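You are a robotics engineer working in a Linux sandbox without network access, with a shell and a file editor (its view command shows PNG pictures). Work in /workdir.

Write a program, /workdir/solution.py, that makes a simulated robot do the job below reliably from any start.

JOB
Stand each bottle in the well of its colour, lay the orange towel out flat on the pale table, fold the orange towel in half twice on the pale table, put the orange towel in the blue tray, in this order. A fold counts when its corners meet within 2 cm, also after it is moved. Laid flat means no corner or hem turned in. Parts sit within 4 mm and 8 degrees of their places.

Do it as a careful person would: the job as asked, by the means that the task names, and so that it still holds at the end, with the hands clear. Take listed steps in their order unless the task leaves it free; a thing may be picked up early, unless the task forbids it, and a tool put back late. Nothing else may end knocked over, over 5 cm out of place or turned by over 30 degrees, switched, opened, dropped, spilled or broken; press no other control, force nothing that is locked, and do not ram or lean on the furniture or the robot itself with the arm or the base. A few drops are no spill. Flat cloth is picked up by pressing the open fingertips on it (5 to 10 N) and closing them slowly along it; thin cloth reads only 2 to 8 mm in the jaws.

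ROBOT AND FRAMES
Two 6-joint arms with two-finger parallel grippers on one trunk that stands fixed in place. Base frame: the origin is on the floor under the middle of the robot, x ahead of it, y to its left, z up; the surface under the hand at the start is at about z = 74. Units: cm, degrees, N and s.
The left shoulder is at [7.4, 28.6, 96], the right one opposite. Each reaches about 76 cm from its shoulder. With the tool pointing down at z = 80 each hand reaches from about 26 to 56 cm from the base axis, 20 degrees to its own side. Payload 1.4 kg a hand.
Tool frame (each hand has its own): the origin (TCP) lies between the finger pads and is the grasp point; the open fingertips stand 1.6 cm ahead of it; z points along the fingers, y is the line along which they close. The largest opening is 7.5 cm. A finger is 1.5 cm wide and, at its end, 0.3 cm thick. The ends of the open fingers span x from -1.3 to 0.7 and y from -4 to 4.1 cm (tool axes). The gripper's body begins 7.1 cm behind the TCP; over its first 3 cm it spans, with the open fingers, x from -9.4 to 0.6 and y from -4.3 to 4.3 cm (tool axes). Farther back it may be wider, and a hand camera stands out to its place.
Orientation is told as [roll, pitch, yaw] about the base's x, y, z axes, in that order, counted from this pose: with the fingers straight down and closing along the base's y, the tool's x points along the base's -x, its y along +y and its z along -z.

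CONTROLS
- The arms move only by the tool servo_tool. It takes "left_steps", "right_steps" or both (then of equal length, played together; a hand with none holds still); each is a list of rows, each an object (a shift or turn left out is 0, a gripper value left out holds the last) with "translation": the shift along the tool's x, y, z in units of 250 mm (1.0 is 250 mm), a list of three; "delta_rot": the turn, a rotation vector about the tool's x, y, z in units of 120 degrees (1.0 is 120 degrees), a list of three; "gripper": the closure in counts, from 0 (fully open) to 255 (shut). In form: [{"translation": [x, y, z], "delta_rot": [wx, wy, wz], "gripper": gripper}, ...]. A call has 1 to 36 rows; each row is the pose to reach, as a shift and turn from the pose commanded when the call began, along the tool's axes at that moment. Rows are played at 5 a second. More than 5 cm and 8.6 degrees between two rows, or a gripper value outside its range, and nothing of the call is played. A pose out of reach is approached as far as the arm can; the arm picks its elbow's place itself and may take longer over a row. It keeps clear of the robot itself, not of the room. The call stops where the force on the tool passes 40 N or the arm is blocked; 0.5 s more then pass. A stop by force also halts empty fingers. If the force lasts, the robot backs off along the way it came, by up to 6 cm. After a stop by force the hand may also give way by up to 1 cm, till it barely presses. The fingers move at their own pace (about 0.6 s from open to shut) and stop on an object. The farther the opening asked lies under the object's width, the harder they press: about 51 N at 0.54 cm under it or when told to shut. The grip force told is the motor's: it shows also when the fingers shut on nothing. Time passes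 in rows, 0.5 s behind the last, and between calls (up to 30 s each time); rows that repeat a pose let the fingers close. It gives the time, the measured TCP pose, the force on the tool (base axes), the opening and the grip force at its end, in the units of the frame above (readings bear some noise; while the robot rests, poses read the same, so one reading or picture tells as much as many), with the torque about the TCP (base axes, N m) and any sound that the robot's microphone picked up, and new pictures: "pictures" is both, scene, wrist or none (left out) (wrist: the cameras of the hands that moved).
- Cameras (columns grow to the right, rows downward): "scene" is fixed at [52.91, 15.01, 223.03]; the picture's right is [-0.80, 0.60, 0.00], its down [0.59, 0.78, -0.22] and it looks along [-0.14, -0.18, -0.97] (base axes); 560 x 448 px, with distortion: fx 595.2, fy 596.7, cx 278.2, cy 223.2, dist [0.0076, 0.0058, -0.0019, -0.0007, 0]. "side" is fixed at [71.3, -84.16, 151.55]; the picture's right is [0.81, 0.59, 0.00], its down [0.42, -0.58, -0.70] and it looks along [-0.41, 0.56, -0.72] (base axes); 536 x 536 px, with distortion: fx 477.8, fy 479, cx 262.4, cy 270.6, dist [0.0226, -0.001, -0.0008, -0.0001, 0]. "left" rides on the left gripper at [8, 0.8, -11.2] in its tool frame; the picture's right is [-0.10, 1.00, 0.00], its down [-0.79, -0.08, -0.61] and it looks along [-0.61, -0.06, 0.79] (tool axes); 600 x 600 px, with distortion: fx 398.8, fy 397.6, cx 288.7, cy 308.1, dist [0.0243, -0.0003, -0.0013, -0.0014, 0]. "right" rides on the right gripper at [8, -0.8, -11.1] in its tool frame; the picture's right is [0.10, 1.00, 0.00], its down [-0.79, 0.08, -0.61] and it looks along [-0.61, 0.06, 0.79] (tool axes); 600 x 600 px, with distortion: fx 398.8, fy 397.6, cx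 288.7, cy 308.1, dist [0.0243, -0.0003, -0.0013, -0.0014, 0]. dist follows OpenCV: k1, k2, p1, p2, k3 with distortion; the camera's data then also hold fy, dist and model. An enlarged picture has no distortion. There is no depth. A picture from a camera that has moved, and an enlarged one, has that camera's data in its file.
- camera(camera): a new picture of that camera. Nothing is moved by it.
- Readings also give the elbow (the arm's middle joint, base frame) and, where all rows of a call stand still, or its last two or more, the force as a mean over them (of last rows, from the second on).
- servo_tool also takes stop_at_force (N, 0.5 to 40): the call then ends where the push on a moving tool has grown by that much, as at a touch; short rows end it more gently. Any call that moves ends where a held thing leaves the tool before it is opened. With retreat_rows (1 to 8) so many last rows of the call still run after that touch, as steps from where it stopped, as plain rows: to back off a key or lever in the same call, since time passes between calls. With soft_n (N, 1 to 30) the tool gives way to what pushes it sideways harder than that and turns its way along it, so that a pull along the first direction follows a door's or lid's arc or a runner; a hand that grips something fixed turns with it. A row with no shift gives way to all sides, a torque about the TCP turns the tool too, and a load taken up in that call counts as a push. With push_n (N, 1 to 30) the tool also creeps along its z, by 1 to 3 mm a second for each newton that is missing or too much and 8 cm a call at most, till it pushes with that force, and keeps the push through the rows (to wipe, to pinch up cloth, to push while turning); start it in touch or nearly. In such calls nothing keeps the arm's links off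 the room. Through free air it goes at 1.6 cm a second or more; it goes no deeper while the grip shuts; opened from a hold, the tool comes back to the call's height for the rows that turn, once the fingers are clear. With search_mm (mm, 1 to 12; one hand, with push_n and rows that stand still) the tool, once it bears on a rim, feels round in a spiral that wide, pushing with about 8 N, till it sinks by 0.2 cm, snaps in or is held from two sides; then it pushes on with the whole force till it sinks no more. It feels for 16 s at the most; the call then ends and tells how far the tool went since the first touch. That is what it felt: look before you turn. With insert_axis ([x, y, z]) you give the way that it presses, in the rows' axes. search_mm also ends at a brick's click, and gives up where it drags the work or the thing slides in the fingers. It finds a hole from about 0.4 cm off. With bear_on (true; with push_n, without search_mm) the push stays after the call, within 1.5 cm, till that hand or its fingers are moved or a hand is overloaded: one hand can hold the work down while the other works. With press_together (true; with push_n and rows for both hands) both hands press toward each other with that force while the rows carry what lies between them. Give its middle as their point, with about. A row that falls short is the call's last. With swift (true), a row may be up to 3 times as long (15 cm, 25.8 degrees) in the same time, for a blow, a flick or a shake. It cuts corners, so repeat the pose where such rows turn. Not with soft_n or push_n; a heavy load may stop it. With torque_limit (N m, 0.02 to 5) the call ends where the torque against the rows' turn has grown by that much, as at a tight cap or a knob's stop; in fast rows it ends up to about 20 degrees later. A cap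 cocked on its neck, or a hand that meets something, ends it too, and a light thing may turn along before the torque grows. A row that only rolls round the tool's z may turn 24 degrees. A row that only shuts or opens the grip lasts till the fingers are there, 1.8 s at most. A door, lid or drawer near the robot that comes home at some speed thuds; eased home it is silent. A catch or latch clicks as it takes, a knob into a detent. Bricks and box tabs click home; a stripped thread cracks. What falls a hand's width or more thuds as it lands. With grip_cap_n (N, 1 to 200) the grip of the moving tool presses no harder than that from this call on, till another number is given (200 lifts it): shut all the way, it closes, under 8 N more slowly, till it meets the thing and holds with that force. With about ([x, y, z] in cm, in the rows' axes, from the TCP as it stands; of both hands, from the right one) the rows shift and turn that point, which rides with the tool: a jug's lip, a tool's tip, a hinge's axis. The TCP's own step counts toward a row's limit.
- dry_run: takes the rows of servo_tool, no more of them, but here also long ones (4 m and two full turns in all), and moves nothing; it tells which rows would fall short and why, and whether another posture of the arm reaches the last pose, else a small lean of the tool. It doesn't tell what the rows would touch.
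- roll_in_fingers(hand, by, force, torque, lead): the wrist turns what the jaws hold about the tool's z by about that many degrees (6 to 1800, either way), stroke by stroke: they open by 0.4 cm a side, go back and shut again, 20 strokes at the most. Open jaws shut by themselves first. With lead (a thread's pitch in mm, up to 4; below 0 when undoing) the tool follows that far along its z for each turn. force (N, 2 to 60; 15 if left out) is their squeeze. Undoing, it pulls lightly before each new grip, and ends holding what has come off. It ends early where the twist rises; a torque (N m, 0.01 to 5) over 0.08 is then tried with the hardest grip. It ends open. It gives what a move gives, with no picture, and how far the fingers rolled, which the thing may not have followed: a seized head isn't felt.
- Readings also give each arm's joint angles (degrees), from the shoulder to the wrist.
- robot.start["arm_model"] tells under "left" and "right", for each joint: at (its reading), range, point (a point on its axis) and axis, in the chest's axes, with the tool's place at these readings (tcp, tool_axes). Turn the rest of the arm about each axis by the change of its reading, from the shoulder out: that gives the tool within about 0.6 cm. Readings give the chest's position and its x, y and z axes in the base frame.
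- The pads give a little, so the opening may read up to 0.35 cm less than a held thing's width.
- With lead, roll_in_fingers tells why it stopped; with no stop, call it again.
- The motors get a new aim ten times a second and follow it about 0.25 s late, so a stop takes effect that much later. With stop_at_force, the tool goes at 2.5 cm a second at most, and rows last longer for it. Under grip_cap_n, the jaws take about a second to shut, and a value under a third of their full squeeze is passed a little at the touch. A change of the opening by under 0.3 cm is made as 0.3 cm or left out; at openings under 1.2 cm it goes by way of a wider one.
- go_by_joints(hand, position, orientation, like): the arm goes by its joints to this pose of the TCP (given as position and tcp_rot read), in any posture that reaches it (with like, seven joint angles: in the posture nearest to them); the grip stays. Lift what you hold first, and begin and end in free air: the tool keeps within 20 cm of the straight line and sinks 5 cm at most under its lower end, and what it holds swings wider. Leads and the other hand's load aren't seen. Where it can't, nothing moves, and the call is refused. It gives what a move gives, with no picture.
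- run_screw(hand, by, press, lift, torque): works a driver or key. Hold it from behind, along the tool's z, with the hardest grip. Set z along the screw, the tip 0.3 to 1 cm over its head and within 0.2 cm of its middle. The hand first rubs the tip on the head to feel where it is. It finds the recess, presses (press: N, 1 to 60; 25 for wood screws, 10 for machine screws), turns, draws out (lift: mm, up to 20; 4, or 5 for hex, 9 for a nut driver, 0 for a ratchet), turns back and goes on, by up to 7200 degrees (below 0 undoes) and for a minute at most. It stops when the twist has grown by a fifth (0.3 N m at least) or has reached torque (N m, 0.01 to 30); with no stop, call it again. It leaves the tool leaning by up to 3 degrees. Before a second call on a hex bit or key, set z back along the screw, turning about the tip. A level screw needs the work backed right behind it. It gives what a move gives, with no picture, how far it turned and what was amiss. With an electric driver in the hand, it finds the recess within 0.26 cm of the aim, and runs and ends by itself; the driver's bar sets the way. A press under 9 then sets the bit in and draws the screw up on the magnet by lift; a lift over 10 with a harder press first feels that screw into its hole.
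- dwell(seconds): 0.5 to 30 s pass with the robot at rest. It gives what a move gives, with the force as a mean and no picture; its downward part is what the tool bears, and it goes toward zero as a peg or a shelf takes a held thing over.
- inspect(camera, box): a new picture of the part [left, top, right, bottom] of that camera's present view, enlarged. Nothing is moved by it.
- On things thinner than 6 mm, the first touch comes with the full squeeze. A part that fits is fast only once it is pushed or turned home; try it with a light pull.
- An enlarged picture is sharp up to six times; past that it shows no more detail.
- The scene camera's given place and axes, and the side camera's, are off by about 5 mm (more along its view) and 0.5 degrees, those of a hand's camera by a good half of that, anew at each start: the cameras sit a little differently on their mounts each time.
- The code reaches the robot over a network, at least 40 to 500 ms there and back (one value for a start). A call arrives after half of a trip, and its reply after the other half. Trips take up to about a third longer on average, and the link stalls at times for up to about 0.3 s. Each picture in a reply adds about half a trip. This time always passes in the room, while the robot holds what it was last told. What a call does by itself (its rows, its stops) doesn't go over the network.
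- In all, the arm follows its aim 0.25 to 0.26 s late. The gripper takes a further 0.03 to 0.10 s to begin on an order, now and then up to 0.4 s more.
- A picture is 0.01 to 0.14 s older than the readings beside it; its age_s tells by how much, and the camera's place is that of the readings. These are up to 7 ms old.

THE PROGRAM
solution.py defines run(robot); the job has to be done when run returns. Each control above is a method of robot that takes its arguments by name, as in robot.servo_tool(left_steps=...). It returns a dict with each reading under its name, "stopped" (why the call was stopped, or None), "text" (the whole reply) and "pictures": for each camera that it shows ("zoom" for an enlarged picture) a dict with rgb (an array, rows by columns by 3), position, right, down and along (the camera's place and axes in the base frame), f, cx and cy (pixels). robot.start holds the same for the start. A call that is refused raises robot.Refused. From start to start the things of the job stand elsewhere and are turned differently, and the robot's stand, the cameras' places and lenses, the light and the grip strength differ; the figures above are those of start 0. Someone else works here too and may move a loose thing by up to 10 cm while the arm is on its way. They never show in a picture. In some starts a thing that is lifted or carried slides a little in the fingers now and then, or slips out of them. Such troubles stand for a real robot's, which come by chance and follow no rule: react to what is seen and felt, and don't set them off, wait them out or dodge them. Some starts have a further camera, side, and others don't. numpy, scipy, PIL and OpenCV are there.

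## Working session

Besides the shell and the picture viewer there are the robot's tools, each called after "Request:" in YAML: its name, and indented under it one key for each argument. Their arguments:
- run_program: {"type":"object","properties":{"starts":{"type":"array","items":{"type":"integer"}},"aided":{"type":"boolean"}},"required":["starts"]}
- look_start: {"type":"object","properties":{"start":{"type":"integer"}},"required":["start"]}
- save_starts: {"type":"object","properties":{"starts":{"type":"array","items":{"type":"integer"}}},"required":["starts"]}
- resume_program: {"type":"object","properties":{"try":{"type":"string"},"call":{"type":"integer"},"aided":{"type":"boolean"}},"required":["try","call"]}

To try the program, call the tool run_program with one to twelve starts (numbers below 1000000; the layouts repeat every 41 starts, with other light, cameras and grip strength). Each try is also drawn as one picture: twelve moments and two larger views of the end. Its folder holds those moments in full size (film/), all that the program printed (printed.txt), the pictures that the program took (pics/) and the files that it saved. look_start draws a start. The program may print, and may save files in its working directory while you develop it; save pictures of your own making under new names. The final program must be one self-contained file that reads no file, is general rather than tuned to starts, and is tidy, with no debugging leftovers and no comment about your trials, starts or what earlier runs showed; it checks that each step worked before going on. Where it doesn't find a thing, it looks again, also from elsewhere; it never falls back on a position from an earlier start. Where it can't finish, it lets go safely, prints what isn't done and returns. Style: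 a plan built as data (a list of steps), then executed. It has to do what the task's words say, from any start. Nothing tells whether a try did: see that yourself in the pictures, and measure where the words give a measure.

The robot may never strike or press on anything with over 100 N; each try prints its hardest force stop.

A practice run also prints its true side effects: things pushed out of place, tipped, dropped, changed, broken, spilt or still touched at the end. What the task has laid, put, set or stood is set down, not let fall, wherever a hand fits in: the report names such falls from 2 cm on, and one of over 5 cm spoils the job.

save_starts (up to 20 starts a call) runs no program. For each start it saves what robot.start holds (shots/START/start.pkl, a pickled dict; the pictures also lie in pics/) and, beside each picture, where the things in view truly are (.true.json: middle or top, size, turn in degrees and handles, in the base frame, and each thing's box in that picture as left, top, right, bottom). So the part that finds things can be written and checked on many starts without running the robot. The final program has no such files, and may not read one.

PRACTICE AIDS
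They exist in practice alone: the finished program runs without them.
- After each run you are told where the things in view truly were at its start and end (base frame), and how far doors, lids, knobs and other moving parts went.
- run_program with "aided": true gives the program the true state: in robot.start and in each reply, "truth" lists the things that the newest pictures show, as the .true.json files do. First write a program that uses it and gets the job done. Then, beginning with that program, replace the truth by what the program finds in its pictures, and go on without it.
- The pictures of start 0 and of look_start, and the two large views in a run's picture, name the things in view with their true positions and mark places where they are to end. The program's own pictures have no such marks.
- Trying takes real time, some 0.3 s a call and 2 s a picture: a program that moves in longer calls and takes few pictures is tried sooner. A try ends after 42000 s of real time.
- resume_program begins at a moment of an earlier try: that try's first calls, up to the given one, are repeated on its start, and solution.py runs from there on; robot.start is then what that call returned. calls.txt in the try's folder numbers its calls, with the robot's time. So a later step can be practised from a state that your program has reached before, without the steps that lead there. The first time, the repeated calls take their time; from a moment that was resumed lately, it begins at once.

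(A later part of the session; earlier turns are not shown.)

```bash
cd /workdir && python3 - <<'E'
import pickle
s=pickle.load(open('shots/0/start.pkl','rb')); print([k for k in s])
E
grep -n "LAYER =\|TRAY_SIZE" src/p4_see.py src/p6_towel_see.py | head -4; sed -n 60,275p src/p4_see.py
```

```text
['stopped', 'text', 'time', 'left_position', 'left_tcp_rot', 'left_force', 'left_torque', 'left_grip_width', 'left_finger_force', 'left_joint angles', 'left_elbow', 'right_position', 'right_tcp_rot', 'right_force', 'right_torque', 'right_grip_width', 'right_finger_force', 'right_joint angles', 'right_elbow', 'chest position', 'chest axes', 'pictures', 'arm_model']
src/p4_see.py:14:HOLDER_SIZE, BOARD_SIZE, TRAY_SIZE = np.array([[24.4, 5.6, 2.8], [26, 19, 0.9], [33, 24, 3.5]])
src/p4_see.py:18:TRAY = np.vstack([corner + circle(2.2, z) for corner in rectangle(*TRAY_SIZE[:2] - 4.4)
src/p4_see.py:19:                  for z in (2.0, TRAY_SIZE[2])])
src/p4_see.py:259:    trace = view.point(np.argwhere(mask)[:, ::-1], TABLE_Z + TRAY_SIZE[2])
def moved(pose, change):
    """A pose that is shifted along the base's axes and turned about its own."""
    return Pose(pose.p + change[:3], pose.R @ turn_by(change[3:]))


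def fit_outline(view, mask, shape, guess, spread, hidden=None):
    """The misfit and the pose at which a convex shape has the outline of the mask.

    spread tells how far each of the pose's six values may be from the guess.
    """
    outline = cv2.convexHull(np.argwhere(mask)[:, ::-1])[:, 0]
    seen = outline @ DIRECTIONS
    unseen = view.rgb.max(-1) == 0 if hidden is None else hidden | (view.rgb.max(-1) == 0)
    unseen[[0, -1]] = unseen[:, [0, -1]] = True
    cut_off = sample(morph(unseen, cv2.MORPH_DILATE, 3), outline[seen.argmax(0)]) > 0
    scale = norm(guess.p - view.pose.p) / view.K[0, 0]

    def misses(values):
        points = placed(moved(guess, values * spread), shape)
        over = (view.pixel(points) @ DIRECTIONS).max(0) - seen.max(0) - 0.3
        return np.where(cut_off, np.minimum(over, 0), over)

    values = least_squares(lambda v: np.r_[misses(v) / 1.5, v], np.zeros(6), loss="soft_l1",
                           max_nfev=25).x
    return scale * np.sqrt(np.mean(misses(values) ** 2)), moved(guess, values * spread)


def ring_masks(view, grid, z):
    """For each colour, its thin traces on a grid."""
    masks = [mask_from_above(view, coloured(view, colour), grid, z) for colour in COLOURS]
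    radius = round(0.45 / grid.step)
    return [mask & ~morph(morph(mask, cv2.MORPH_ERODE, radius), cv2.MORPH_DILATE, radius + 2)
            for mask in masks]


def find_holder(view):
    top = BOARD_Z + HOLDER_SIZE[2]
    off_ring = abs(norm(Grid.around([0, 0], 2.7, BENCH.step).points(0)) - RING_RADIUS)
    kernel = (off_ring < 0.25) / np.sum(off_ring < 0.25)
    rings = np.stack([cv2.filter2D(mask.astype(np.float32), -1, kernel)
                      for mask in ring_masks(view, BENCH, top)], -1)
    best = rings.max(-1)
    middles = BENCH.point(np.c_[np.unravel_index(np.argsort(-best, None)[:400], best.shape)], top)
    rows = middles[:, None, None] + WELLS @ turn_by(-np.arange(180)[:, None] * UP)
    scores = sample(best, BENCH.pixel(rows).reshape(len(middles), -1, 2)).reshape(-1, 5).sum(-1)
    if scores.max() < 1.0:
        raise Trouble("the bottle holder is not in sight")
    row = rows.reshape(-1, 5, 3)[scores.argmax()]
    order = linear_sum_assignment(-sample(rings, BENCH.pixel(row)))[1]
    wells = {COLOURS[k]: well for k, well in zip(order, WELLS)}
    return fit_holder(view, Holder(frame(row[2], bearing(row[4] - row[0])), wells))


def fit_holder(view, holder):
    """The holder where this view shows its rings, which must be near where they are expected."""
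    grid = Grid.around(holder.pose.p, 13.5, 0.06)
    spread = np.array([0.7, 0.7, 0.25, 1.0, 2.0, 2.0])
    traces = [grid.point(np.argwhere(mask)[::3], holder.pose.p[2])
              for mask in ring_masks(view, grid, holder.pose.p[2])]
    wells = np.repeat([holder.wells[colour] for colour in COLOURS], list(map(len, traces)), axis=0)
    rays = np.vstack(traces) - view.pose.p

    def off_ring(values):
        pose = moved(holder.pose, values * spread)
        eye, slopes = local(pose, view.pose.p), rays @ pose.R
        return norm(eye - slopes * eye[2] / slopes[:, 2:] - wells) - RING_RADIUS

    values = np.zeros(6)
    for band in (1.2, 0.6, 0.35):
        near = abs(off_ring(values)) < band
        if near.sum() < 250:
            raise Trouble("the bottle holder is not where it was")
        weights = near * 40 / norm(rays)
        values = least_squares(lambda v: np.r_[weights * off_ring(v), v], values).x
    if near.sum() < 0.75 * np.sum(abs(off_ring(values)) < 0.8):
        raise Trouble("the bottle holder is not where it was")
    dbg("holder fit", near.sum(), np.sum(abs(off_ring(values)) < 0.8), off_ring(values)[near].std(), values * spread)  #dbg
    return holder._replace(pose=moved(holder.pose, values * spread))


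def fit_bottle(view, colour, holder, region, fit, barred=False):
    """The pose that fit gives for a bottle within the hull of some points.

    Its label cuts a bottle's picture in pieces, but not every piece nearby need be one of them.
    """
    mask = coloured(view, colour) & (hull_mask(view.rgb.shape, view.pixel(region)) > barred)
    well = holder.wells[colour]
    scale = view.K[0, 0] / norm(placed(holder.pose, well) - view.pose.p)
    ring = np.vstack([well + circle(2.7), well + rectangle(4, 5.6) - 2.5 * UP])
    mask &= (~hull_mask(mask.shape, view.pixel(placed(holder.pose, ring)))
             | morph(mask, cv2.MORPH_OPEN, int(np.ceil(0.33 * scale))))
    scale = view.K[0, 0] / norm(np.mean(region, axis=0) - view.pose.p)
    parts = patches(mask, 0.25 * scale ** 2)
    if not parts or parts[0].sum() < 2 * scale ** 2:
        raise Trouble(f"the {colour} bottle is not in sight")
    apart = cv2.distanceTransform((~parts[0]).astype(np.uint8), cv2.DIST_L2, 3) / scale
    parts = sorted((part for part in parts if apart[part].min() < 3.8), key=lambda part: apart[part].min())
    masks = np.cumsum(parts, axis=0) > 0
    fits = [fit(mask) for mask in masks]
    best = np.argmin([misfit - mask.sum() / masks[-1].sum() for mask, (misfit, _) in zip(masks, fits)])
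    dbg("pieces", colour, [round(float(fit[0]), 2) for fit in fits], best)  #dbg
    if fits[best][0] > 0.65:
        raise Trouble(f"the {colour} bottle cannot be made out")
    return fits[best][1]


def lying_pose(spot, facing):
    return Pose(spot + BOTTLE_RADIUS * UP - BOTTLE_HEIGHT / 2 * heading(facing),
                turn_by(np.multiply.outer(facing, UP)) @ turn("y", 90))


def stands(bottle):
    return bottle.R[2, 2] > 0.7


def refit_bottle(view, mask, guess, hidden=None):
    """Fit a resting bottle, which can only be shifted and turned on what bears it."""
    spread = np.array([3, 3, 0, 0 if stands(guess) else 30, 0, 0])
    return fit_outline(view, mask, BOTTLE, guess, spread, hidden)


def shows_seated(view, room, colour):
    """Whether a bottle's top shows over its well, if only palely where it glints."""
    top = placed(room.over_well(colour, -WELL_DEPTH), np.vstack([circle(1, 6.1), circle(0.6, 7.5)]))
    return sample(coloured(view, colour, 0.45), view.pixel(top)).mean() > 0.75


def find_bottle(room, colour, view):
    """The pose of a bottle: its origin is the middle of its bottom, and z points to its cap."""
    # A bottle may go on behind another one, and wherever the view is as colourless as its label.
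    hidden = np.any([coloured(view, other) for other in COLOURS if other != colour]
                    + [morph(norm(tint(view)) < 0.17, cv2.MORPH_OPEN, 2)], axis=0)

    def fit(mask):
        pixels = np.argwhere(mask)[:, ::-1]
        foot, trace = view.point(pixels.mean(0), BOARD_Z + 3.8), view.point(pixels, TABLE_Z + BOTTLE_RADIUS)
        along = bearing(np.linalg.eigh(np.cov(trace.T))[1][:, 2])
        foot, spot = (at_height(point, room.ground(point)) for point in (foot, trace.mean(0)))
        guesses = [frame(foot, 0)] + [lying_pose(spot, along + 90 * k) for k in range(4)]
        pose = min((refit_bottle(view, mask, guess, hidden) for guess in guesses), key=itemgetter(0))[1]
        level = room.ground(placed(pose, 3 * UP)) + BOTTLE_RADIUS * (not stands(pose))
        return refit_bottle(view, mask, Pose(at_height(pose.p, level), pose.R), hidden)

    if shows_seated(view, room, colour):
        return room.over_well(colour, -WELL_DEPTH)
    region = placed(room.wall, rectangle(90, 100) + [0, -50.1, 2])
    pose = fit_bottle(view, colour, room.holder, region, fit, broad_patches(view, "pale blue"))
    dbg("bottle", colour, pose.p, pose.R[:, 2])  #dbg
    return pose


def find_board(view, holder):
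    """The pose of the board along which the holder lies, from its four faint edges."""
    grid = Grid.around(holder.pose.p, 38, 0.2)
    bare = morph(mask_from_above(view, wooden(view), grid, BOARD_Z), cv2.MORPH_ERODE, 3)
    shades = np.dstack([np.log(view.rgb.mean(2) + 8), 3 * tint(view)]).astype(np.float32)
    shades = blurred(view.from_above(shades, grid, BOARD_Z), 1.0)
    slopes = [bare[..., None] * np.clip(np.gradient(shades, axis=k), -0.03, 0.03) for k in (0, 1)]
    cells = np.round(BOARD_SIZE[:2] / grid.step).astype(int)
    offsets = grid.points(0) - at_height(holder.pose.p, 0)
    candidates = []
    for yaw in bearing(holder.pose.R[:, 0]) + np.arange(-36, 37, 1.5):
        R = turn("z", yaw)
        pixels = grid.pixel(holder.pose.p + offsets @ R.T)
        score = -9.0 * (norm(offsets) > 20)
        for k, window in enumerate([(cells[1], 1), (1, cells[0])]):
            across = sample(R[0, k] * slopes[0] + R[1, k] * slopes[1], pixels)
            edge = np.sqrt(norm(cv2.blur(across, window)))
            score += np.roll(edge, cells[k] // 2, k) + np.roll(edge, -cells[k] // 2, k)
        middle = holder.pose.p + R @ offsets.reshape(-1, 3)[score.argmax()]
        candidates.append((score.max(), Pose(at_height(middle, TABLE_Z), R)))
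    return max(candidates, key=itemgetter(0))[1]


def find_wall(view):
    """A frame at the table's left end, where a wall stands; its y points into the wall."""
    wood = morph(mask_from_above(view, wooden(view), TABLE), cv2.MORPH_OPEN, 3)
    top = (patches(wood) or [wood])[0]
    rows = np.arange(30, 200, 5)
    ends = TABLE.point(np.c_[rows, top.shape[1] - top[rows, ::-1].argmax(1)])
    lines = [frame(end, facing) for end in ends for facing in range(-4, 5)]

    def support(line):
        beyond = local(line, ends)[:, 1]
        return np.sum(abs(beyond) < 0.3) - 2 * np.sum(beyond > 1)

    return max(lines, key=support)


def find_tray(view, hidden):
    region = hull_mask(view.rgb.shape, view.pixel(TABLE.corners())) & ~behind_plate(view)
    hidden = hidden | coloured(view, "orange") | behind_plate(view)
    scale = view.K[0, 0] / (view.pose.p[2] - TABLE_Z)
    parts = patches(morph(coloured(view, "pale blue") & region, cv2.MORPH_OPEN, 2), 12 * scale ** 2)
    if not parts or parts[0].sum() < 80 * scale ** 2:
        raise Trouble("the blue tray is not in sight")
    # An arm or the towel may cut the tray's picture in pieces.
    middles = [np.argwhere(part).mean(0) / scale for part in parts]
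    mask = np.any([part for part, at in zip(parts, middles) if norm(at - middles[0]) < 32], axis=0)
    trace = view.point(np.argwhere(mask)[:, ::-1], TABLE_Z + TRAY_SIZE[2])
    middle, _, yaw = cv2.minAreaRect(trace[:, :2].astype(np.float32))
    (misfit, pose), *others = sorted((fit_outline(
        view, mask, TRAY, frame(at_height(middle, TABLE_Z), facing), np.array([20, 20, 0, 0, 0, 60]), hidden)
        for facing in (0, yaw, yaw + 90)), key=itemgetter(0))
    crosswise = min((rival for rival, other in others if abs(other.R[:, 0] @ pose.R[:, 0]) < 0.8), default=9)
    dbg("tray", misfit, pose.p, bearing(pose.R[:, 0]), crosswise)  #dbg
    if misfit > min(0.8, crosswise - 0.3):
        raise Trouble("the blue tray cannot be made out")
    # The tray is only ever turned to the right, so this range of bearings keeps its two ends apart.
    return frame(pose.p, (bearing(pose.R[:, 0]) + 125) % 180 - 125)


def slab(pose, size, rounding=0.0, berth=0.0):
    return Box(shifted(pose, size[2] / 2 * UP), size / 2 - rounding, rounding, berth)
```

```bash
cd /workdir && cat dev/u4.py | cut -c1-250; cat dev/r1.py | cut -c1-250; sed -n 1,30p dev/b1.py | cut -c1-250; grep -n "def see_bottle" -A28 src/p5_bottles.py; grep -n "^LAYER\|, LAYER\|LAYER," src/p[1-6]*.py | head -3
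```

```text
# regression of find_tray on saved scene views
import sys,re,glob,os;sys.path.insert(0,'/workdir/dev');os.chdir('/tmp')
from v import views
from sol import *
import sol
for d in sorted(sum((glob.glob(f'/workdir/runs/{r}*') for r in sys.argv[1:]),[])):
    run=os.path.basename(d);log=open(d+'/log.txt').read();old={int(n):float(m) for n,m in re.findall(r'\[(\d+) \d+s\] tray (\d[\d.]*) ',log)}
    out=[];off=None
    for v in views(run):
        if v.n in old and (off is None or old[v.n]>0.2 or v.name!='scene'):
            got=[];sol.dbg=lambda *a:got.append(a)
            hid=np.any([hidden_by(h,p,v.pose.p,v.table_points()) for h,p in v.tools.items()],0)
            try: find_tray(v,hid)
            except Trouble: pass
            t=v.truth['blue tray'];e=(got[0][2]-t['centre'])[:2];a=(got[0][3]-t['yaw'])%180-90
            if off is None: off=(e,a);continue
            out.append('%.2f>%.2f[%.1f]'%(old[v.n],got[0][1],got[0][4]))
    print(run,*out[:7])
# regression of find_bottle on saved scene views
import sys,time,re; sys.path.insert(0,'/workdir/dev')
from v import views
from sol import *
import sol
for run in sys.argv[1:]:
    V=views(run);room=Room();log=open(f'/workdir/runs/{run}/log.txt').read()
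    ns=sorted({int(m) for m in re.findall(r'\[(\d+) \d+s\] bottle ',log)})
    out=[]
    for v in V:
        if v.name!='scene': continue
        if room.wall is None and v.rgb.shape[0]>0 and v.n>=ns[0]-3:
            try: room.wall=find_wall(v)
            except Exception as e: print(e)
        if v.n not in ns: continue
        try: room.holder=find_holder(v)
        except Trouble as e: out.append(f'{v.n} {e}');continue
        room.board=find_board(v,room.holder)
        ht=np.array(v.truth['white bottle holder']['centre']);off=room.holder.pose.p-ht;off[2]=0
        o=f'{v.n}:'
        for c in COLOURS:
            t=v.truth.get(c+' treatment bottle')
            try:
                b=find_bottle(room,c,v);e=norm((placed(b,4*UP)-off-t['centre'])[:2]) if t else -1
                tr=t and t['centre'][2]>77
                o+=' %s%s%.1f%s'%(c[0],'S' if stands(b) else 'L',e,'' if (tr==stands(b) and e<0.8) else '!!')
            except Trouble as e: o+=' %s-?'%c[0]
        out.append(o)
    print(run,len(out));print('\n'.join('   '+o for o in out[:8]))
# offline: bottle plans from truth on all saved starts
import sys,time; sys.path.insert(0,'/workdir/dev')
from fake import *
import common
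def true_room(s):
    T=common.truth(s);room=Room();h=T['white bottle holder']
    room.holder=Holder(frame(np.array(h['centre'])+1.4*UP,h['yaw']),dict(zip(COLOURS,WELLS)))
    b=T['small project board'];room.board=frame(at_height(b['centre'],74),b['yaw'])
    v=View.of(load(s)['pictures']['scene']);v.balance=WOOD/wood_grain(v)[2];room.wall=find_wall(v)
    t=T.get('blue tray') or T.get('towel tray')
    if t: room.tray=frame(at_height(t.get('centre',t.get('top')),74),t['yaw']+90)
    for c in COLOURS:
        t=T.get(c+' treatment bottle')
        if not t: continue
        if t['centre'][2]>77: room.bottles[c]=frame(at_height(t['centre'],74.9),0)
        else:
            d=t['yaw']+90
            if heading(d)@(np.array(t['centre'])-b['centre'])<0: d+=180
            room.bottles[c]=lying_pose(at_height(t['centre'],74),d)
    return room
if __name__=='__main__':
    for s in map(int,sys.argv[1:]) if sys.argv[1:] else range(30):
        room=true_room(s);rig=Rig(Fake(s));out=[];t=time.time()
        for c in bottle_order(room):
            if c not in room.bottles: continue
            for k in range(4):
                if stands(room.bottles[c]):
                    places=stacked([room.over_well(c,-WELL_DEPTH,y) for y in YAWS])
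                    cost,tr=plan_transfer(rig,room,c,range(-40,41,10),YAWS,4.4,places);tag='I'
                else:
134:def see_bottle(view, room, colour):
135-    """The pose of a resting bottle in a hand camera's view."""
136-    guess = room.bottles[colour]
137-    region = np.vstack([circle(BOTTLE_RADIUS + 3, z) for z in (-2, BOTTLE_HEIGHT + 2)])
138-    others = [morph(coloured(view, other), cv2.MORPH_OPEN, 7) for other in COLOURS if other != colour]
139-    others, blank = np.any(others, axis=0), colourless(view)
140-    seen = fit_bottle(view, colour, room.holder, placed(guess, region),
141-                      lambda mask: refit_bottle(view, mask, guess, others | blank & ~mask))
142-    dbg("before grip", colour, seen.p - guess.p)  #dbg
143-    return seen
144-
145-
146-def holds_bottle(rig, room):
147-    return bool(room.held) and 2.3 < rig.arms[room.held.hand].opening < 3.2
148-
149-
150-def fetch_bottle(rig, room, colour, transfer):
151-    """Pick a bottle up and bring it high over its place."""
152-    hand, bottle = transfer.hand, room.bottles[colour]
153-    make_way(rig, opposite(hand), room.obstacles())
154-    pick = joined(bottle, transfer.grip)
155-    approach(rig, {hand: aloft(pick)}, room.obstacles(), opening=transfer.opening)
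156-    if not rig.arms[hand].camera.shows(local(aloft(pick), placed(bottle, BOTTLE)), 25).all():
157-        rig.go(hand, shifted(pick, (5.5 if stands(bottle) else 3.5) * UP))
158-    seen = see_bottle(rig.hand_view(hand), room, colour)
159-    pick = joined(seen, transfer.grip)
160-    gap = clearance(hand, pick, room.obstacles(but=[colour]), transfer.opening)
161-    if norm(seen.p - bottle.p) > 3 or min(gap + 0.5, rig.arms[hand].slack(pick)) < 0:
162-        raise Trouble(f"the {colour} bottle is not where it was")
src/p6_towel_see.py:3:TOWEL_LENGTH, TOWEL_WIDTH, LAYER = 44.8, 29.8, 0.6
```

```bash
cd /workdir && python3 - <<'E'
import sys; sys.path.insert(0,'/workdir/dev')
from ed import *
fn('p4_see','find_tray','''def fit_tray(view, mask, hidden):
    """The tray's frame, unless the mask fits it badly, or crosswise about as well."""
    trace = view.point(np.argwhere(mask)[:, ::-1], TABLE_Z + TRAY_SIZE[2])
    middle, _, yaw = cv2.minAreaRect(trace[:, :2].astype(np.float32))
    (misfit, pose), *others = sorted((fit_outline(
        view, mask, TRAY, frame(at_height(middle, TABLE_Z), facing), np.array([20, 20, 0, 0, 0, 60]), hidden)
        for facing in (0, yaw, yaw + 90)), key=itemgetter(0))
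    crosswise = min((rival for rival, other in others if abs(other.R[:, 0] @ pose.R[:, 0]) < 0.8), default=9)
    dbg("tray", misfit, pose.p, bearing(pose.R[:, 0]), crosswise)  #dbg
    if misfit > min(0.8, crosswise - 0.3):
        raise Trouble("the blue tray cannot be made out")
    # The tray is only ever turned to the right, so this range of bearings keeps its two ends apart.
    return frame(pose.p, (bearing(pose.R[:, 0]) + 125) % 180 - 125)


def find_tray(view, hidden):
    """An arm or the towel may cut the tray's picture in pieces, but not every piece need be one of them."""
    region = hull_mask(view.rgb.shape, view.pixel(TABLE.corners())) & ~behind_plate(view)
    hidden = hidden | coloured(view, "orange") | behind_plate(view)
    scale = view.K[0, 0] / (view.pose.p[2] - TABLE_Z)
    parts = patches(morph(coloured(view, "pale blue") & region, cv2.MORPH_OPEN, 2), 12 * scale ** 2)
    if not parts or parts[0].sum() < 80 * scale ** 2:
        raise Trouble("the blue tray is not in sight")
    middles = np.array([np.argwhere(part).mean(0) / scale for part in parts])
    apart = norm(middles - middles[0])
    masks = np.cumsum([parts[k] for k in np.argsort(apart) if apart[k] < 32], axis=0) > 0
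    return first_found(lambda mask: fit_tray(view, mask, hidden), masks[::-1])
''')
E
grep -n "def first_found" -A14 src/p*.py; grep -n "def colourless" -A6 src/p*.py;  grep -n "def survey_bench" -A40 src/p5_bottles.py; grep -n "def seat_next_bottle" -B12 -A30 src/p5_bottles.py
```

```text
src/p5_bottles.py:48:def first_found(find, *series):
src/p5_bottles.py-49-    """What find makes of the first view that serves, in one series of views after the other."""
src/p5_bottles.py-50-    reason = None
src/p5_bottles.py-51-    for view in itertools.chain(*series):
src/p5_bottles.py-52-        try:
src/p5_bottles.py-53-            return find(view)
src/p5_bottles.py-54-        except Trouble as trouble:
src/p5_bottles.py-55-            dbg("NOT FOUND", trouble)  #dbg
src/p5_bottles.py-56-            reason = reason or trouble
src/p5_bottles.py-57-    raise Trouble(reason)
src/p5_bottles.py-58-
src/p5_bottles.py-59-
src/p5_bottles.py-60-def closer_views_of_holder(rig, room):
src/p5_bottles.py-61-    if room.holder:
src/p5_bottles.py-62-        yield view_of(rig, room, room.holder.pose.p + circle(21))
src/p5_bottles.py:128:def colourless(view):
src/p5_bottles.py-129-    """Where a view shows the dark fingers, deep shade or a label."""
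src/p5_bottles.py-130-    dark = (view.rgb * view.balance).max(-1) < 75
src/p5_bottles.py-131-    return morph(dark | (norm(tint(view)) < 0.17), cv2.MORPH_OPEN, 2)
src/p5_bottles.py-132-
src/p5_bottles.py-133-
src/p5_bottles.py-134-def see_bottle(view, room, colour):
84:def survey_bench(rig, room):
85-    """Find the holder, the board and the bottles in a scene view."""
86-    raise_hands(rig, room.obstacles())
87-    if len(room.bottles) < len(COLOURS):
88-        extent = search_table(rig, room)
89-    else:
90-        extent = np.vstack([bottle.p + circle(11, count=8) for bottle in room.bottles.values()]
91-                           + [placed(room.holder.pose, rectangle(34, 16))])
92-    view = view_of(rig, room, extent)
93-    room.holder = first_found(find_holder, [view], closer_views_of_holder(rig, room))
94-    room.board, room.bottles = find_board(view, room.holder), {}
95-    for colour in COLOURS:
96-        if not room.held or colour != room.held.colour:
97-            with contextlib.suppress(Trouble):
98-                room.bottles[colour] = find_bottle(room, colour, view)
99-
100-
101-def reach_cost(rig, hand, poses, obstacles, opening):
102-    """The cost of coming down to these poses from above."""
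103-    rise = aloft(poses).p - poses.p
104-    return sum(weight * awkwardness(rig, hand, shifted(poses, share * rise), obstacles, opening)
105-               for share, weight in ((0, 1), (0.35, 0.2), (1, 0.5)))
106-
107-
108-def plan_transfer(rig, room, colour, leans, spins, height, places, place_costs=0.0):
109-    """The cost of the easiest way to take a bottle to one of these places, and that way."""
110-    obstacles, openings, plans = room.obstacles(but=[colour]), (5.0, 3.8), []
111-    for hand, lean in itertools.product(HANDS, leans):
112-        grips = grip_at(height, attitude(spins, lean))
113-        picks = joined(room.bottles[colour], grips)
114-        taking = np.array([reach_cost(rig, hand, picks, obstacles, opening) + 5 - opening
115-                           for opening in openings])
116-        if np.isinf(taking.min()):
117-            continue
118-        ends = joined(places, chosen(grips, 0))
119-        total = (taking[..., None] + reach_cost(rig, hand, ends, obstacles, 3.9) + place_costs
120-                 + (norm(inverse(hand, picks)[:, None] - inverse(hand, ends)) / 200) ** 2)
121-        wide, k, m = np.unravel_index(total.argmin(), total.shape)
122-        place = joined(chosen(ends, m), inverted(chosen(grips, k)))
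123-        plans.append((total.min() + ((lean - np.median(leans)) / 25) ** 2 + 2 * (hand == "right"),
124-                      Transfer(hand, chosen(grips, k), openings[wide], place)))
346-            dbg("PART", colour)  #dbg
347-            part_bottles(rig, room, colour)
348-        else:
349-            dbg("STAND", colour, cost, transfer.hand, transfer.grip.R[:, 2], transfer.opening, transfer.place.p, stands(transfer.place))  #dbg
350-            fetch_bottle(rig, room, colour, transfer)
351-            set_bottle_down(rig, room, transfer.place)
352-
353-
354-def all_seated(room):
355-    return all(map(room.seated, COLOURS))
356-
357-
358:def seat_next_bottle(rig, room):
359-    """A well by the wall comes first, then standing bottles, then those with few neighbours."""
360-    def rank(colour):
361-        bottle = room.bottles.get(colour)
362-        if not bottle:
363-            return 9
364-        if local(room.wall, room.over_well(colour, 0).p)[1] > -7.5:
365-            return -1
366-        return 0 if stands(bottle) else sum(norm(other.p - bottle.p) < 4.5
367-                                            for other in room.bottles.values())
368-
369-    colour = min(itertools.filterfalse(room.seated, COLOURS),
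370-                 key=lambda colour: (room.tries[colour] // 2, rank(colour)))
371-    room.tries[colour] += 1
372-    seat_bottle(rig, room, colour)
373-    if all_seated(room):
374-        survey_bench(rig, room)
375-
376-
```

```bash
cd /workdir && grep -n "green" runs/081_start18/log.txt | cut -c1-170 | head -40; cat runs/081_start18/printed.txt | head -20
```

```text
33:[24 41s] pieces green [0.49] 0
34:[24 41s] bottle green [20.91 13.26 74.9 ] [0. 0. 1.]
101:[74 119s] INSERT green 1.19 left [ 0.  0. -1.] 5.0
103:[76 123s] pieces green [0.1, 0.54] 0
104:[76 123s] before grip green [-1.29  0.23  0.  ]
107:[78 128s] TROUBLE the left hand missed the green bottle 
115:[82 137s] pieces green [0.54] 0
116:[82 137s] bottle green [20.46 13.11 74.  ] [0. 0. 1.]
118:[82 137s] INSERT green 1.19 left [ 0.  0. -1.] 5.0
120:[84 146s] pieces green [0.09] 0
121:[84 146s] before grip green [-0.57  0.78  0.  ]
124:[86 151s] TROUBLE the left hand missed the green bottle 
132:[90 159s] pieces green [0.55] 0
133:[90 159s] bottle green [20.4  13.12 74.  ] [0. 0. 1.]
170:[116 214s] pieces green [0.43] 0
171:[116 214s] bottle green [21.01 13.4  74.  ] [0. 0. 1.]
214:[148 270s] INSERT green 1.31 left [ 0.  0. -1.] 5.0
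216:[150 274s] pieces green [0.07, 1.11] 0
217:[150 274s] before grip green [-0.91  0.8   0.  ]
220:[152 279s] TROUBLE the left hand missed the green bottle 
226:[156 287s] pieces green [0.56] 0
227:[156 287s] bottle green [20.41 13.17 74.  ] [0. 0. 1.]
229:[156 287s] INSERT green 1.35 left [ 0.  0. -1.] 5.0
231:[158 296s] pieces green [0.09] 0
232:[158 296s] before grip green [-0.59  0.61  0.  ]
235:[160 301s] TROUBLE the left hand missed the green bottle 
241:[164 310s] pieces green [0.57] 0
242:[164 310s] bottle green [20.41 13.11 74.  ] [0. 0. 1.]
244:[164 310s] INSERT green 1.35 left [ 0.  0. -1.] 5.0
246:[166 318s] pieces green [0.24] 0
247:[166 318s] before grip green [-0.55  0.88  0.  ]
250:[168 323s] TROUBLE the left hand missed the green bottle 
256:[172 332s] pieces green [0.54] 0
257:[172 332s] bottle green [20.42 13.12 74.  ] [0. 0. 1.]
259:[172 332s] INSERT green 1.35 left [ 0.  0. -1.] 5.0
261:[174 341s] pieces green [0.1] 0
262:[174 341s] before grip green [-0.65  0.71  0.  ]
266:[177 347s] TROUBLE the left hand missed the green bottle 
272:[181 356s] pieces green [0.54] 0
273:[181 356s] bottle green [20.42 13.11 74.  ] [0. 0. 1.]
stand each bottle in its well: the left hand missed the green bottle
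stand each bottle in its well: the left hand missed the green bottle
stand each bottle in its well: stopped in row 4 (left hand): the held thing left the tool; the commanded pose is now the measured one
stand each bottle in its well: the left hand missed the green bottle
stand each bottle in its well: the left hand missed the green bottle
stand each bottle in its well: the left hand missed the green bottle
stand each bottle in its well: the left hand missed the green bottle
stand each bottle in its well: the left hand missed the green bottle
stand each bottle in its well: the left hand missed the green bottle
stand each bottle in its well: the left hand missed the green bottle
stand each bottle in its well: the left hand missed the green bottle
stand each bottle in its well: the left hand missed the green bottle
stand each bottle in its well: the left hand missed the green bottle
stand each bottle in its well: the left hand missed the green bottle
stand each bottle in its well: the left hand missed the green bottle
stand each bottle in its well: the left hand missed the green bottle
stand each bottle in its well: the left hand missed the green bottle
stand each bottle in its well: the left hand missed the green bottle
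stand each bottle in its well: the left hand missed the green bottle
stand each bottle in its well: the left hand missed the green bottle
```

```bash
cd /workdir && cat > dev/x1.py <<'E'
import sys; sys.path.insert(0,'/workdir/dev')
from v import views
from sol import *
V={v.n:v for v in views('081_start18')}
ims=[]
for n in (24,156,150,158):
    v=V[n]; t=np.array(v.truth['green treatment bottle']['centre']); print(n,v.name,t,v.truth['green treatment bottle'].get('yaw'))
    c=v.pixel(np.array([20.4,13.1,76])); s=int(9*v.K[0,0]/norm(v.pose.p-t))
    im=v.rgb.copy()
    im2=im.copy(); m=coloured(v,'green'); im2[m]=(0,255,0); h=morph(norm(tint(v))<0.17,cv2.MORPH_OPEN,2); im2[h]=im2[h]//2+np.array([100,0,100],np.uint8)
    col=[]
    for I in (im,im2):
        P=cv2.copyMakeBorder(I,400,400,400,400,cv2.BORDER_CONSTANT); x,y=(c+400).astype(int)
        col.append(cv2.resize(P[y-s:y+s,x-s:x+s],(340,340),interpolation=cv2.INTER_CUBIC))
    ims.append(np.vstack(col))
cv2.imwrite('/workdir/viz/a.jpg',np.hstack(ims)[...,::-1])
E
python3 dev/build.py tw >/dev/null; cd /tmp && python3 /workdir/dev/x1.py
```

```text
24 scene [19.3 13.7 75.4] 92.0
156 scene [19.3 13.7 75.4] 92.0
150 left [19.3 13.7 75.4] 92.0
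158 left [19.3 13.7 75.4] 92.0
```

View /workdir/viz/a.jpg

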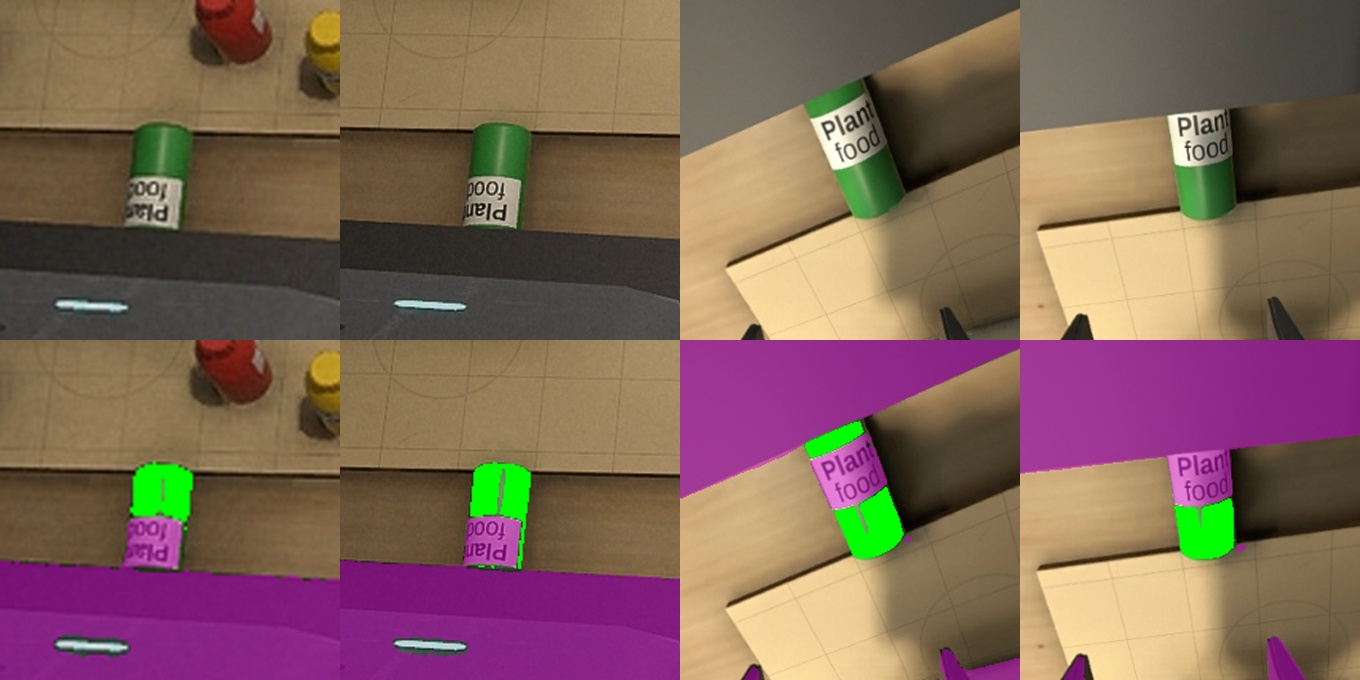

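```bash
cd /workdir && python3 - <<'E'
import sys; sys.path.insert(0,'/workdir/dev')
from ed import *
sub('p4_see','''    hidden = np.any([coloured(view, other) for other in COLOURS if other != colour]
                    + [morph(norm(tint(view)) < 0.17, cv2.MORPH_OPEN, 2)], axis=0)
''','''    blank = morph(morph(norm(tint(view)) < 0.17, cv2.MORPH_OPEN, 2), cv2.MORPH_DILATE, 3)
    hidden = np.any([blank] + [coloured(view, other) for other in COLOURS if other != colour], axis=0)
''')
sub('p4_see','''        pose = min((refit_bottle(view, mask, guess, hidden) for guess in guesses), key=itemgetter(0))[1]
''','''        dbg("guesses", colour, np.array([refit_bottle(view, mask, guess, hidden)[0] for guess in guesses]))  #dbg
        pose = min((refit_bottle(view, mask, guess, hidden) for guess in guesses), key=itemgetter(0))[1]
''')
E
python3 dev/build.py tw >/dev/null; cd /tmp && python3 /workdir/dev/r1.py 081_start18; grep "guesses green" log.txt | head
```

```text
081_start18 27
   24: rS0.2 pS0.1 yS0.3 bL0.0 gL0.2
   82: rS0.2 pS0.2 yS0.1 bL0.1 gL0.2
   90: rS0.2 pS0.2 yS0.1 bL0.0 gL0.2
   116: rS0.2 pS0.2 yS0.1 bL0.1 gL0.2
   156: rS0.2 pS0.2 yS0.1 bS0.2 gL0.2
   164: rS0.2 pS0.2 yS0.1 bS0.2 gL0.2
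   172: rS0.2 pS0.2 yS0.1 bS0.2 gL0.2
   181: rS0.2 pS0.2 yS0.1 bS0.2 gL0.2grep: log.txt: No such file or directory
```

```bash
cd /tmp && (python3 /workdir/dev/r1.py 081_start0 081_start8 081_start14 081_start15 081_start16 081_start17 > /tmp/r1a.txt 2>&1 & python3 /workdir/dev/r1.py 081_start19 081_start20 081_start21 081_start22 081_start23 > /tmp/r1b.txt 2>&1; wait); cat /tmp/r1a.txt /tmp/r1b.txt | grep -c ":"; cat /tmp/r1a.txt /tmp/r1b.txt | grep "start\|!!\|?"; sed -n 162,185p /workdir/src/p5_bottles.py; sed -n 300,330p /workdir/src/p4_see.py
```

```text
19
081_start0 3
   82: rL0.5 pS0.1 yS0.1 bS0.1 gL0.9!!
   128: rS0.2 pS0.1 yS0.1 bS0.1 gL0.8!!
081_start8 1
081_start14 1
081_start15 1
081_start16 1
081_start17 1
   24: rL1.0!! pL0.9!! yS0.2 bL0.7 gS0.5
081_start19 4
081_start20 1
   24: rS0.7 pL1.0!! yL0.6 bS0.9!! gS0.5
081_start21 4
   24: rL0.8 pS0.4 yL1.3!! bL1.0!! gL0.9!!
   31: rL0.8!! pS0.4 yL1.2!! bL1.1!! gL1.0!!
   112: rL1.0!! pS0.1 yL1.3!! bL1.0!! gS0.6
   159: r-? pS0.1 yL1.3!! bL1.1!! gS0.5
081_start22 1
081_start23 1
        raise Trouble(f"the {colour} bottle is not where it was")
    descend(rig, hand, pick, 0.3)
    rig.set_jaws([hand], 0.0, rest=2, grip_cap_n=BOTTLE_SQUEEZE)
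    if rig.arms[hand].opening > 2.9:
        rig.call("dwell", seconds=0.7)
    room.held = Held(hand, colour, joined(inverted(seen), rig.arms[hand].pose))
    if not holds_bottle(rig, room):
        raise Trouble(f"the {hand} hand missed the {colour} bottle")
    del room.bottles[colour]
    rig.go(hand, shifted(pick, 1.5 * UP), aloft(pick))
    approach(rig, {hand: aloft(joined(transfer.place, transfer.grip))}, room.obstacles())


def held_pose(rig, room):
    if not holds_bottle(rig, room):
        raise Trouble(f"the {room.held.colour} bottle has left the {room.held.hand} hand")
    return joined(rig.arms[room.held.hand].pose, inverted(room.held.grip))


def lower_bottle(rig, room, place, up):
    """Lower the held bottle to the level of a place or to a touch; gives how far it stays above."""
    hand, arm = room.held.hand, rig.arms[room.held.hand]
    above = (held_pose(rig, room).p - place.p) @ up
    for level in np.linspace(above, -0.1, 2 + int(max(above, 0) / 1.6))[1:]:
        # layer, and the widest gap between them.
        self.under, self.stack, self.gap = None, np.zeros((1, 2, 2)), np.inf

    def in_tray(self):
        """The share of the towel's outline that lies within the tray."""
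        if not (self.towel and self.tray):
            return 0.0
        return np.all(abs(local(self.tray, self.towel.points))[:, :2] < TRAY_SIZE[:2] / 2, axis=1).mean()

    def off_towel(self, points):
        return np.min(norm(points[:, None] - self.cloth), axis=1, initial=99)

    def ground(self, point):
        on_board = np.all(abs(local(self.board, point))[..., :2] < BOARD_SIZE[:2] / 2 + 0.7, -1)
        return np.where(on_board, BOARD_Z, TABLE_Z)

    def over_well(self, colour, height, facing=0):
        pose, wells = self.holder
        return Pose(placed(pose, wells[colour] + height * UP), pose.R @ turn("z", facing))

    def seated(self, colour):
        bottle = self.bottles.get(colour)
        return bool(bottle and norm(bottle.p - self.over_well(colour, -WELL_DEPTH).p) < 0.7)

    def obstacles(self, but=()):
        berth = 1.2 * all(map(self.seated, COLOURS))
        boxes = {colour: Box(Pose(placed(bottle, 4 * UP), bottle.R), 2.8 * UP, BOTTLE_RADIUS, berth)
                 for colour, bottle in self.bottles.items()}
        if self.wall:
            boxes["wall"] = slab(shifted(self.wall, [0, 5, -10]), np.array([200, 10, 200]))
        if self.holder:
```

```bash
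cd /workdir && python3 - <<'E'
import sys; sys.path.insert(0,'/workdir/dev')
from ed import *
sub('p4_see','''        dbg("guesses", colour, np.array([refit_bottle(view, mask, guess, hidden)[0] for guess in guesses]))  #dbg
        pose = min((refit_bottle(view, mask, guess, hidden) for guess in guesses), key=itemgetter(0))[1]
''','''        pose = min((refit_bottle(view, mask, guess, hidden) for guess in guesses), key=doubt)[1]
''')
sub('p4_see','''    def fit(mask):
        pixels = np.argwhere(mask)[:, ::-1]
''','''    def doubt(fitted):
        return fitted[0] + 0.15 * min(room.missed[colour, stands(fitted[1])], 2)

    def fit(mask):
        pixels = np.argwhere(mask)[:, ::-1]
''')
sub('p5_bottles','''    if not holds_bottle(rig, room):
        raise Trouble(f"the {hand} hand missed the {colour} bottle")
    del room.bottles[colour]
''','''    if not holds_bottle(rig, room):
        room.missed[colour, stands(bottle)] += 1
        raise Trouble(f"the {hand} hand missed the {colour} bottle")
    del room.bottles[colour], room.missed[colour, True], room.missed[colour, False]
''')
E
sed -n '/^class Room/,/def in_tray/p' src/p4_see.py; grep -n "HIGH_REACH" src/p8_towel.py; grep -n "plan_lane" src/p*.py | cut -c1-140
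```

```text
class Room:
    """What is known of the things of the job."""

    def __init__(self):
        self.wall = self.board = self.tray = self.tray_home = self.holder = self.held = None
        self.bottles, self.tries, self.calibrated = {}, Counter(), False
        # Points of the towel, its outline and its top layer's, and how it was last handled.
        self.cloth, self.towel, self.top = np.zeros((0, 3)), None, None
        self.misses, self.laid, self.lead, self.layers = 0, None, "right", 1
        # The corners under a fold that is yet to be measured, the far corners' places layer by
        # layer, and the widest gap between them.
        self.under, self.stack, self.gap = None, np.zeros((1, 2, 2)), np.inf

    def in_tray(self):
4:HIGH_REACH = 73.8
457:        norm((placed(lane, [ahead, side * span / 2, 0]) - shoulder(hand))[:2]) < HIGH_REACH
src/p8_towel.py:33:def plan_lane(obstacles):
src/p8_towel.py:112:    return plan_lane(room.obstacles(but=["tray"]) + [slab(tray, TRAY_SIZE, 0.5)])[0]
src/p8_towel.py:472:    lane, edge = plan_lane(room.obstacles())[1], room.layers == 1 and open_edge(room.towel)
src/p8_towel.py:532:    lane = plan_lane(obstacles)[1]
src/p9_job.py:30:            way = placed(plan_lane(room.obstacles())[1], [30, 0, 0]) - np.mean(list(tips.values()), 0)
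```

```bash
cd /workdir && python3 - <<'E'
import sys; sys.path.insert(0,'/workdir/dev')
from ed import *
sub('p4_see','''        self.bottles, self.tries, self.calibrated = {}, Counter(), False
''','''        self.bottles, self.tries, self.missed, self.calibrated = {}, Counter(), Counter(), False
''')
E
python3 dev/build.py tw >/dev/null; cat > dev/x2.py <<'E'
import sys; sys.path.insert(0,'/workdir/dev')
from b1 import *
def reach(lane,span=25):
    return next(a for a in np.arange(52,0,-0.5) if all(norm((placed(lane,[a,s*span/2,0])-shoulder(h))[:2])<HIGH_REACH for h,s in HANDS.items()))
for s in range(30):
    room=true_room(s);room.bottles={c:room.over_well(c,-WELL_DEPTH) for c in COLOURS}
    out=''
    for by in (0,3,4.5,6,7.5,9,10):
        if spare_room(room,tray_aside(room,by))>(3.6 if by==0 else 4.3): break
    gap,lane=plan_lane(room.obstacles(but=["tray"]) + [slab(tray_aside(room,by), TRAY_SIZE, 0.5)])
    print(s,'aside',by,'gap %.1f'%gap,lane.p[:2],round(bearing(lane.R[:,0])),'reach',reach(lane),'strip y %.1f'%placed(lane,[25,0,0])[1])
E
cd /tmp; python3 /workdir/dev/x2.py > /tmp/lane0.txt; cat /tmp/lane0.txt
```

```text
0 aside 0 gap 4.0 [ 23.8 -11. ] 4 reach 52.0 strip y -9.3
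1 aside 0 gap 5.9 [ 23.  -14.5] 0 reach 49.5 strip y -14.5
2 aside 0 gap 4.5 [ 23.8 -13. ] -4 reach 47.0 strip y -14.7
3 aside 0 gap 4.1 [ 23.8 -16.5] -4 reach 45.0 strip y -18.2
4 aside 0 gap 5.8 [ 23. -12.] 0 reach 50.5 strip y -12.0
5 aside 6 gap 4.6 [ 23. -15.] 0 reach 49.0 strip y -15.0
6 aside 4.5 gap 4.8 [23.8 -6.5] -4 reach 49.5 strip y -8.2
7 aside 0 gap 5.7 [ 23. -11.] 0 reach 51.0 strip y -11.0
8 aside 10 gap 3.9 [ 23.8 -18.5] 4 reach 49.0 strip y -16.8
9 aside 0 gap 5.8 [ 23.  -17.5] 0 reach 47.5 strip y -17.5
10 aside 0 gap 5.8 [23.  -9.5] 0 reach 51.5 strip y -9.5
11 aside 0 gap 5.7 [ 23. -15.] 0 reach 49.0 strip y -15.0
12 aside 6 gap 4.5 [ 23.8 -12.5] -4 reach 47.0 strip y -14.2
13 aside 0 gap 4.7 [ 23.8 -12. ] -4 reach 47.5 strip y -13.7
14 aside 6 gap 4.7 [ 23. -13.] 0 reach 50.0 strip y -13.0
15 aside 0 gap 6.1 [ 23.  -11.5] 0 reach 50.5 strip y -11.5
16 aside 0 gap 5.9 [23.  -6.5] 0 reach 52.0 strip y -6.5
17 aside 0 gap 5.9 [23. -5.] 0 reach 52.0 strip y -5.0
18 aside 0 gap 6.0 [ 23.  -16.5] 0 reach 48.5 strip y -16.5
19 aside 0 gap 6.3 [23.  -4.5] 0 reach 52.0 strip y -4.5
20 aside 6 gap 4.9 [ 23.  -16.5] 0 reach 48.5 strip y -16.5
21 aside 0 gap 5.3 [23.  -8.5] 0 reach 52.0 strip y -8.5
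22 aside 0 gap 5.7 [ 23. -13.] 0 reach 50.0 strip y -13.0
23 aside 0 gap 5.5 [ 23.8 -19.5] -4 reach 43.0 strip y -21.2
24 aside 4.5 gap 4.7 [ 23. -19.] 0 reach 47.0 strip y -19.0
25 aside 0 gap 5.9 [23. -8.] 0 reach 52.0 strip y -8.0
26 aside 3 gap 4.6 [ 23. -13.] 0 reach 50.0 strip y -13.0
27 aside 4.5 gap 4.4 [24.6 -3.5] -8 reach 48.0 strip y -7.0
28 aside 0 gap 5.5 [23. -8.] 0 reach 52.0 strip y -8.0
29 aside 7.5 gap 5.1 [ 23.8 -14.5] 4 reach 51.0 strip y -12.8
```

```bash
cd /workdir && python3 - <<'E'
import sys; sys.path.insert(0,'/workdir/dev')
from ed import *
fn('p8_towel','plan_lane','''def plan_lane(obstacles):
    """The room beside the flat towel where it fits best, and the frame of its near edge there."""
    x, y, facing = combinations((23, 25, 27), np.arange(-24, 3, 0.5), range(-16, 17, 4))
    x += abs(facing) / 5
    hems = at_height(combinations(np.linspace(-3, 48, 35), TOWEL_WIDTH * np.r_[-0.5, 0.5]).T, 0)
    points = at_height(np.c_[x, y], BOARD_Z)[:, None] + hems @ turn_by(-facing[:, None] * UP)
    gap = np.min([box_distance(box, at_height(points, box.pose.p[2])).min(1) for box in obstacles], 0)
    beyond = norm(points[:, -1] - at_height(shoulder("left"), BOARD_Z)) + 2.3 - HIGH_REACH
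    best = np.argmin(np.maximum(6 - gap, 0) ** 2 + 99 * (gap < -0.4) + ((x - 23) / 2) ** 2
                     + ((y + 5) / 8) ** 2 + (facing / 8) ** 2 + np.maximum(beyond, 0) ** 2 / 3)
    return gap[best], frame([x[best], y[best], TABLE_Z], facing[best])
''')
E
python3 dev/build.py tw >/dev/null; cd /tmp; python3 /workdir/dev/x2.py > /tmp/lane1.txt; diff /tmp/lane0.txt /tmp/lane1.txt | grep "^[<>]"
```

```text
< 3 aside 0 gap 4.1 [ 23.8 -16.5] -4 reach 45.0 strip y -18.2
> 3 aside 0 gap 3.9 [ 23.  -17.5] 0 reach 47.5 strip y -17.5
< 13 aside 0 gap 4.7 [ 23.8 -12. ] -4 reach 47.5 strip y -13.7
> 13 aside 0 gap 4.4 [ 23. -12.] 0 reach 50.5 strip y -12.0
< 18 aside 0 gap 6.0 [ 23.  -16.5] 0 reach 48.5 strip y -16.5
> 18 aside 0 gap 5.5 [ 23. -16.] 0 reach 48.5 strip y -16.0
< 23 aside 0 gap 5.5 [ 23.8 -19.5] -4 reach 43.0 strip y -21.2
> 23 aside 0 gap 5.1 [ 23.  -20.5] 0 reach 46.0 strip y -20.5
< 27 aside 4.5 gap 4.4 [24.6 -3.5] -8 reach 48.0 strip y -7.0
> 27 aside 6 gap 4.5 [23.8 -4.5] -4 reach 50.5 strip y -6.2
```

```bash
cd /workdir && sed -i 's|np.maximum(beyond, 0) \*\* 2 / 3)|np.maximum(beyond, 0) ** 2 / 1.2)|' src/p8_towel.py && python3 dev/build.py tw >/dev/null; cd /tmp; python3 /workdir/dev/x2.py > /tmp/lane2.txt; diff /tmp/lane1.txt /tmp/lane2.txt | grep "^[<>]"; python3 - <<'E'
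import sys; sys.path.insert(0,'/workdir/dev')
import common
T=common.truth(23)
for k in ('white bottle holder','small project board','blue tray'): print(k,T[k].get('centre'),T[k].get('yaw'))
E
sed -n '/def obstacles/,$p' /workdir/src/p4_see.py
```

```text
< 2 aside 0 gap 4.5 [ 23.8 -13. ] -4 reach 47.0 strip y -14.7
> 2 aside 0 gap 3.8 [ 23. -14.] 0 reach 49.5 strip y -14.0
< 9 aside 0 gap 5.8 [ 23.  -17.5] 0 reach 47.5 strip y -17.5
> 9 aside 0 gap 5.9 [ 23.8 -18.5] 4 reach 49.0 strip y -16.8
< 12 aside 6 gap 4.5 [ 23.8 -12.5] -4 reach 47.0 strip y -14.2
> 12 aside 7.5 gap 4.9 [ 23. -14.] 0 reach 49.5 strip y -14.0
< 23 aside 0 gap 5.1 [ 23.  -20.5] 0 reach 46.0 strip y -20.5
< 24 aside 4.5 gap 4.7 [ 23. -19.] 0 reach 47.0 strip y -19.0
> 23 aside 0 gap 4.4 [ 23.8 -21.5] 4 reach 47.5 strip y -19.8
> 24 aside 6 gap 5.0 [ 23.8 -21. ] 4 reach 48.0 strip y -19.3
white bottle holder [44.9, 12.0, 76.3] 101.0
small project board [37.8, 14.7, 74.4] -94.0
blue tray [37.5, -57.2, 75.7] -109.0
    def obstacles(self, but=()):
        berth = 1.2 * all(map(self.seated, COLOURS))
        boxes = {colour: Box(Pose(placed(bottle, 4 * UP), bottle.R), 2.8 * UP, BOTTLE_RADIUS, berth)
                 for colour, bottle in self.bottles.items()}
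        if self.wall:
            boxes["wall"] = slab(shifted(self.wall, [0, 5, -10]), np.array([200, 10, 200]))
        if self.holder:
            boxes["holder"] = slab(shifted(self.holder.pose, -HOLDER_SIZE[2] * UP), HOLDER_SIZE)
        if self.board:
            boxes["board"] = slab(self.board, BOARD_SIZE)
        if self.tray:
            boxes["tray"] = slab(self.tray, TRAY_SIZE, 0.5, 0.8)
        if "tray" not in but and self.in_tray() > 0.4:
            return self.obstacles([*but, "tray"]) + tray_walls(self.tray)
        return [box for name, box in boxes.items() if name not in but]
```

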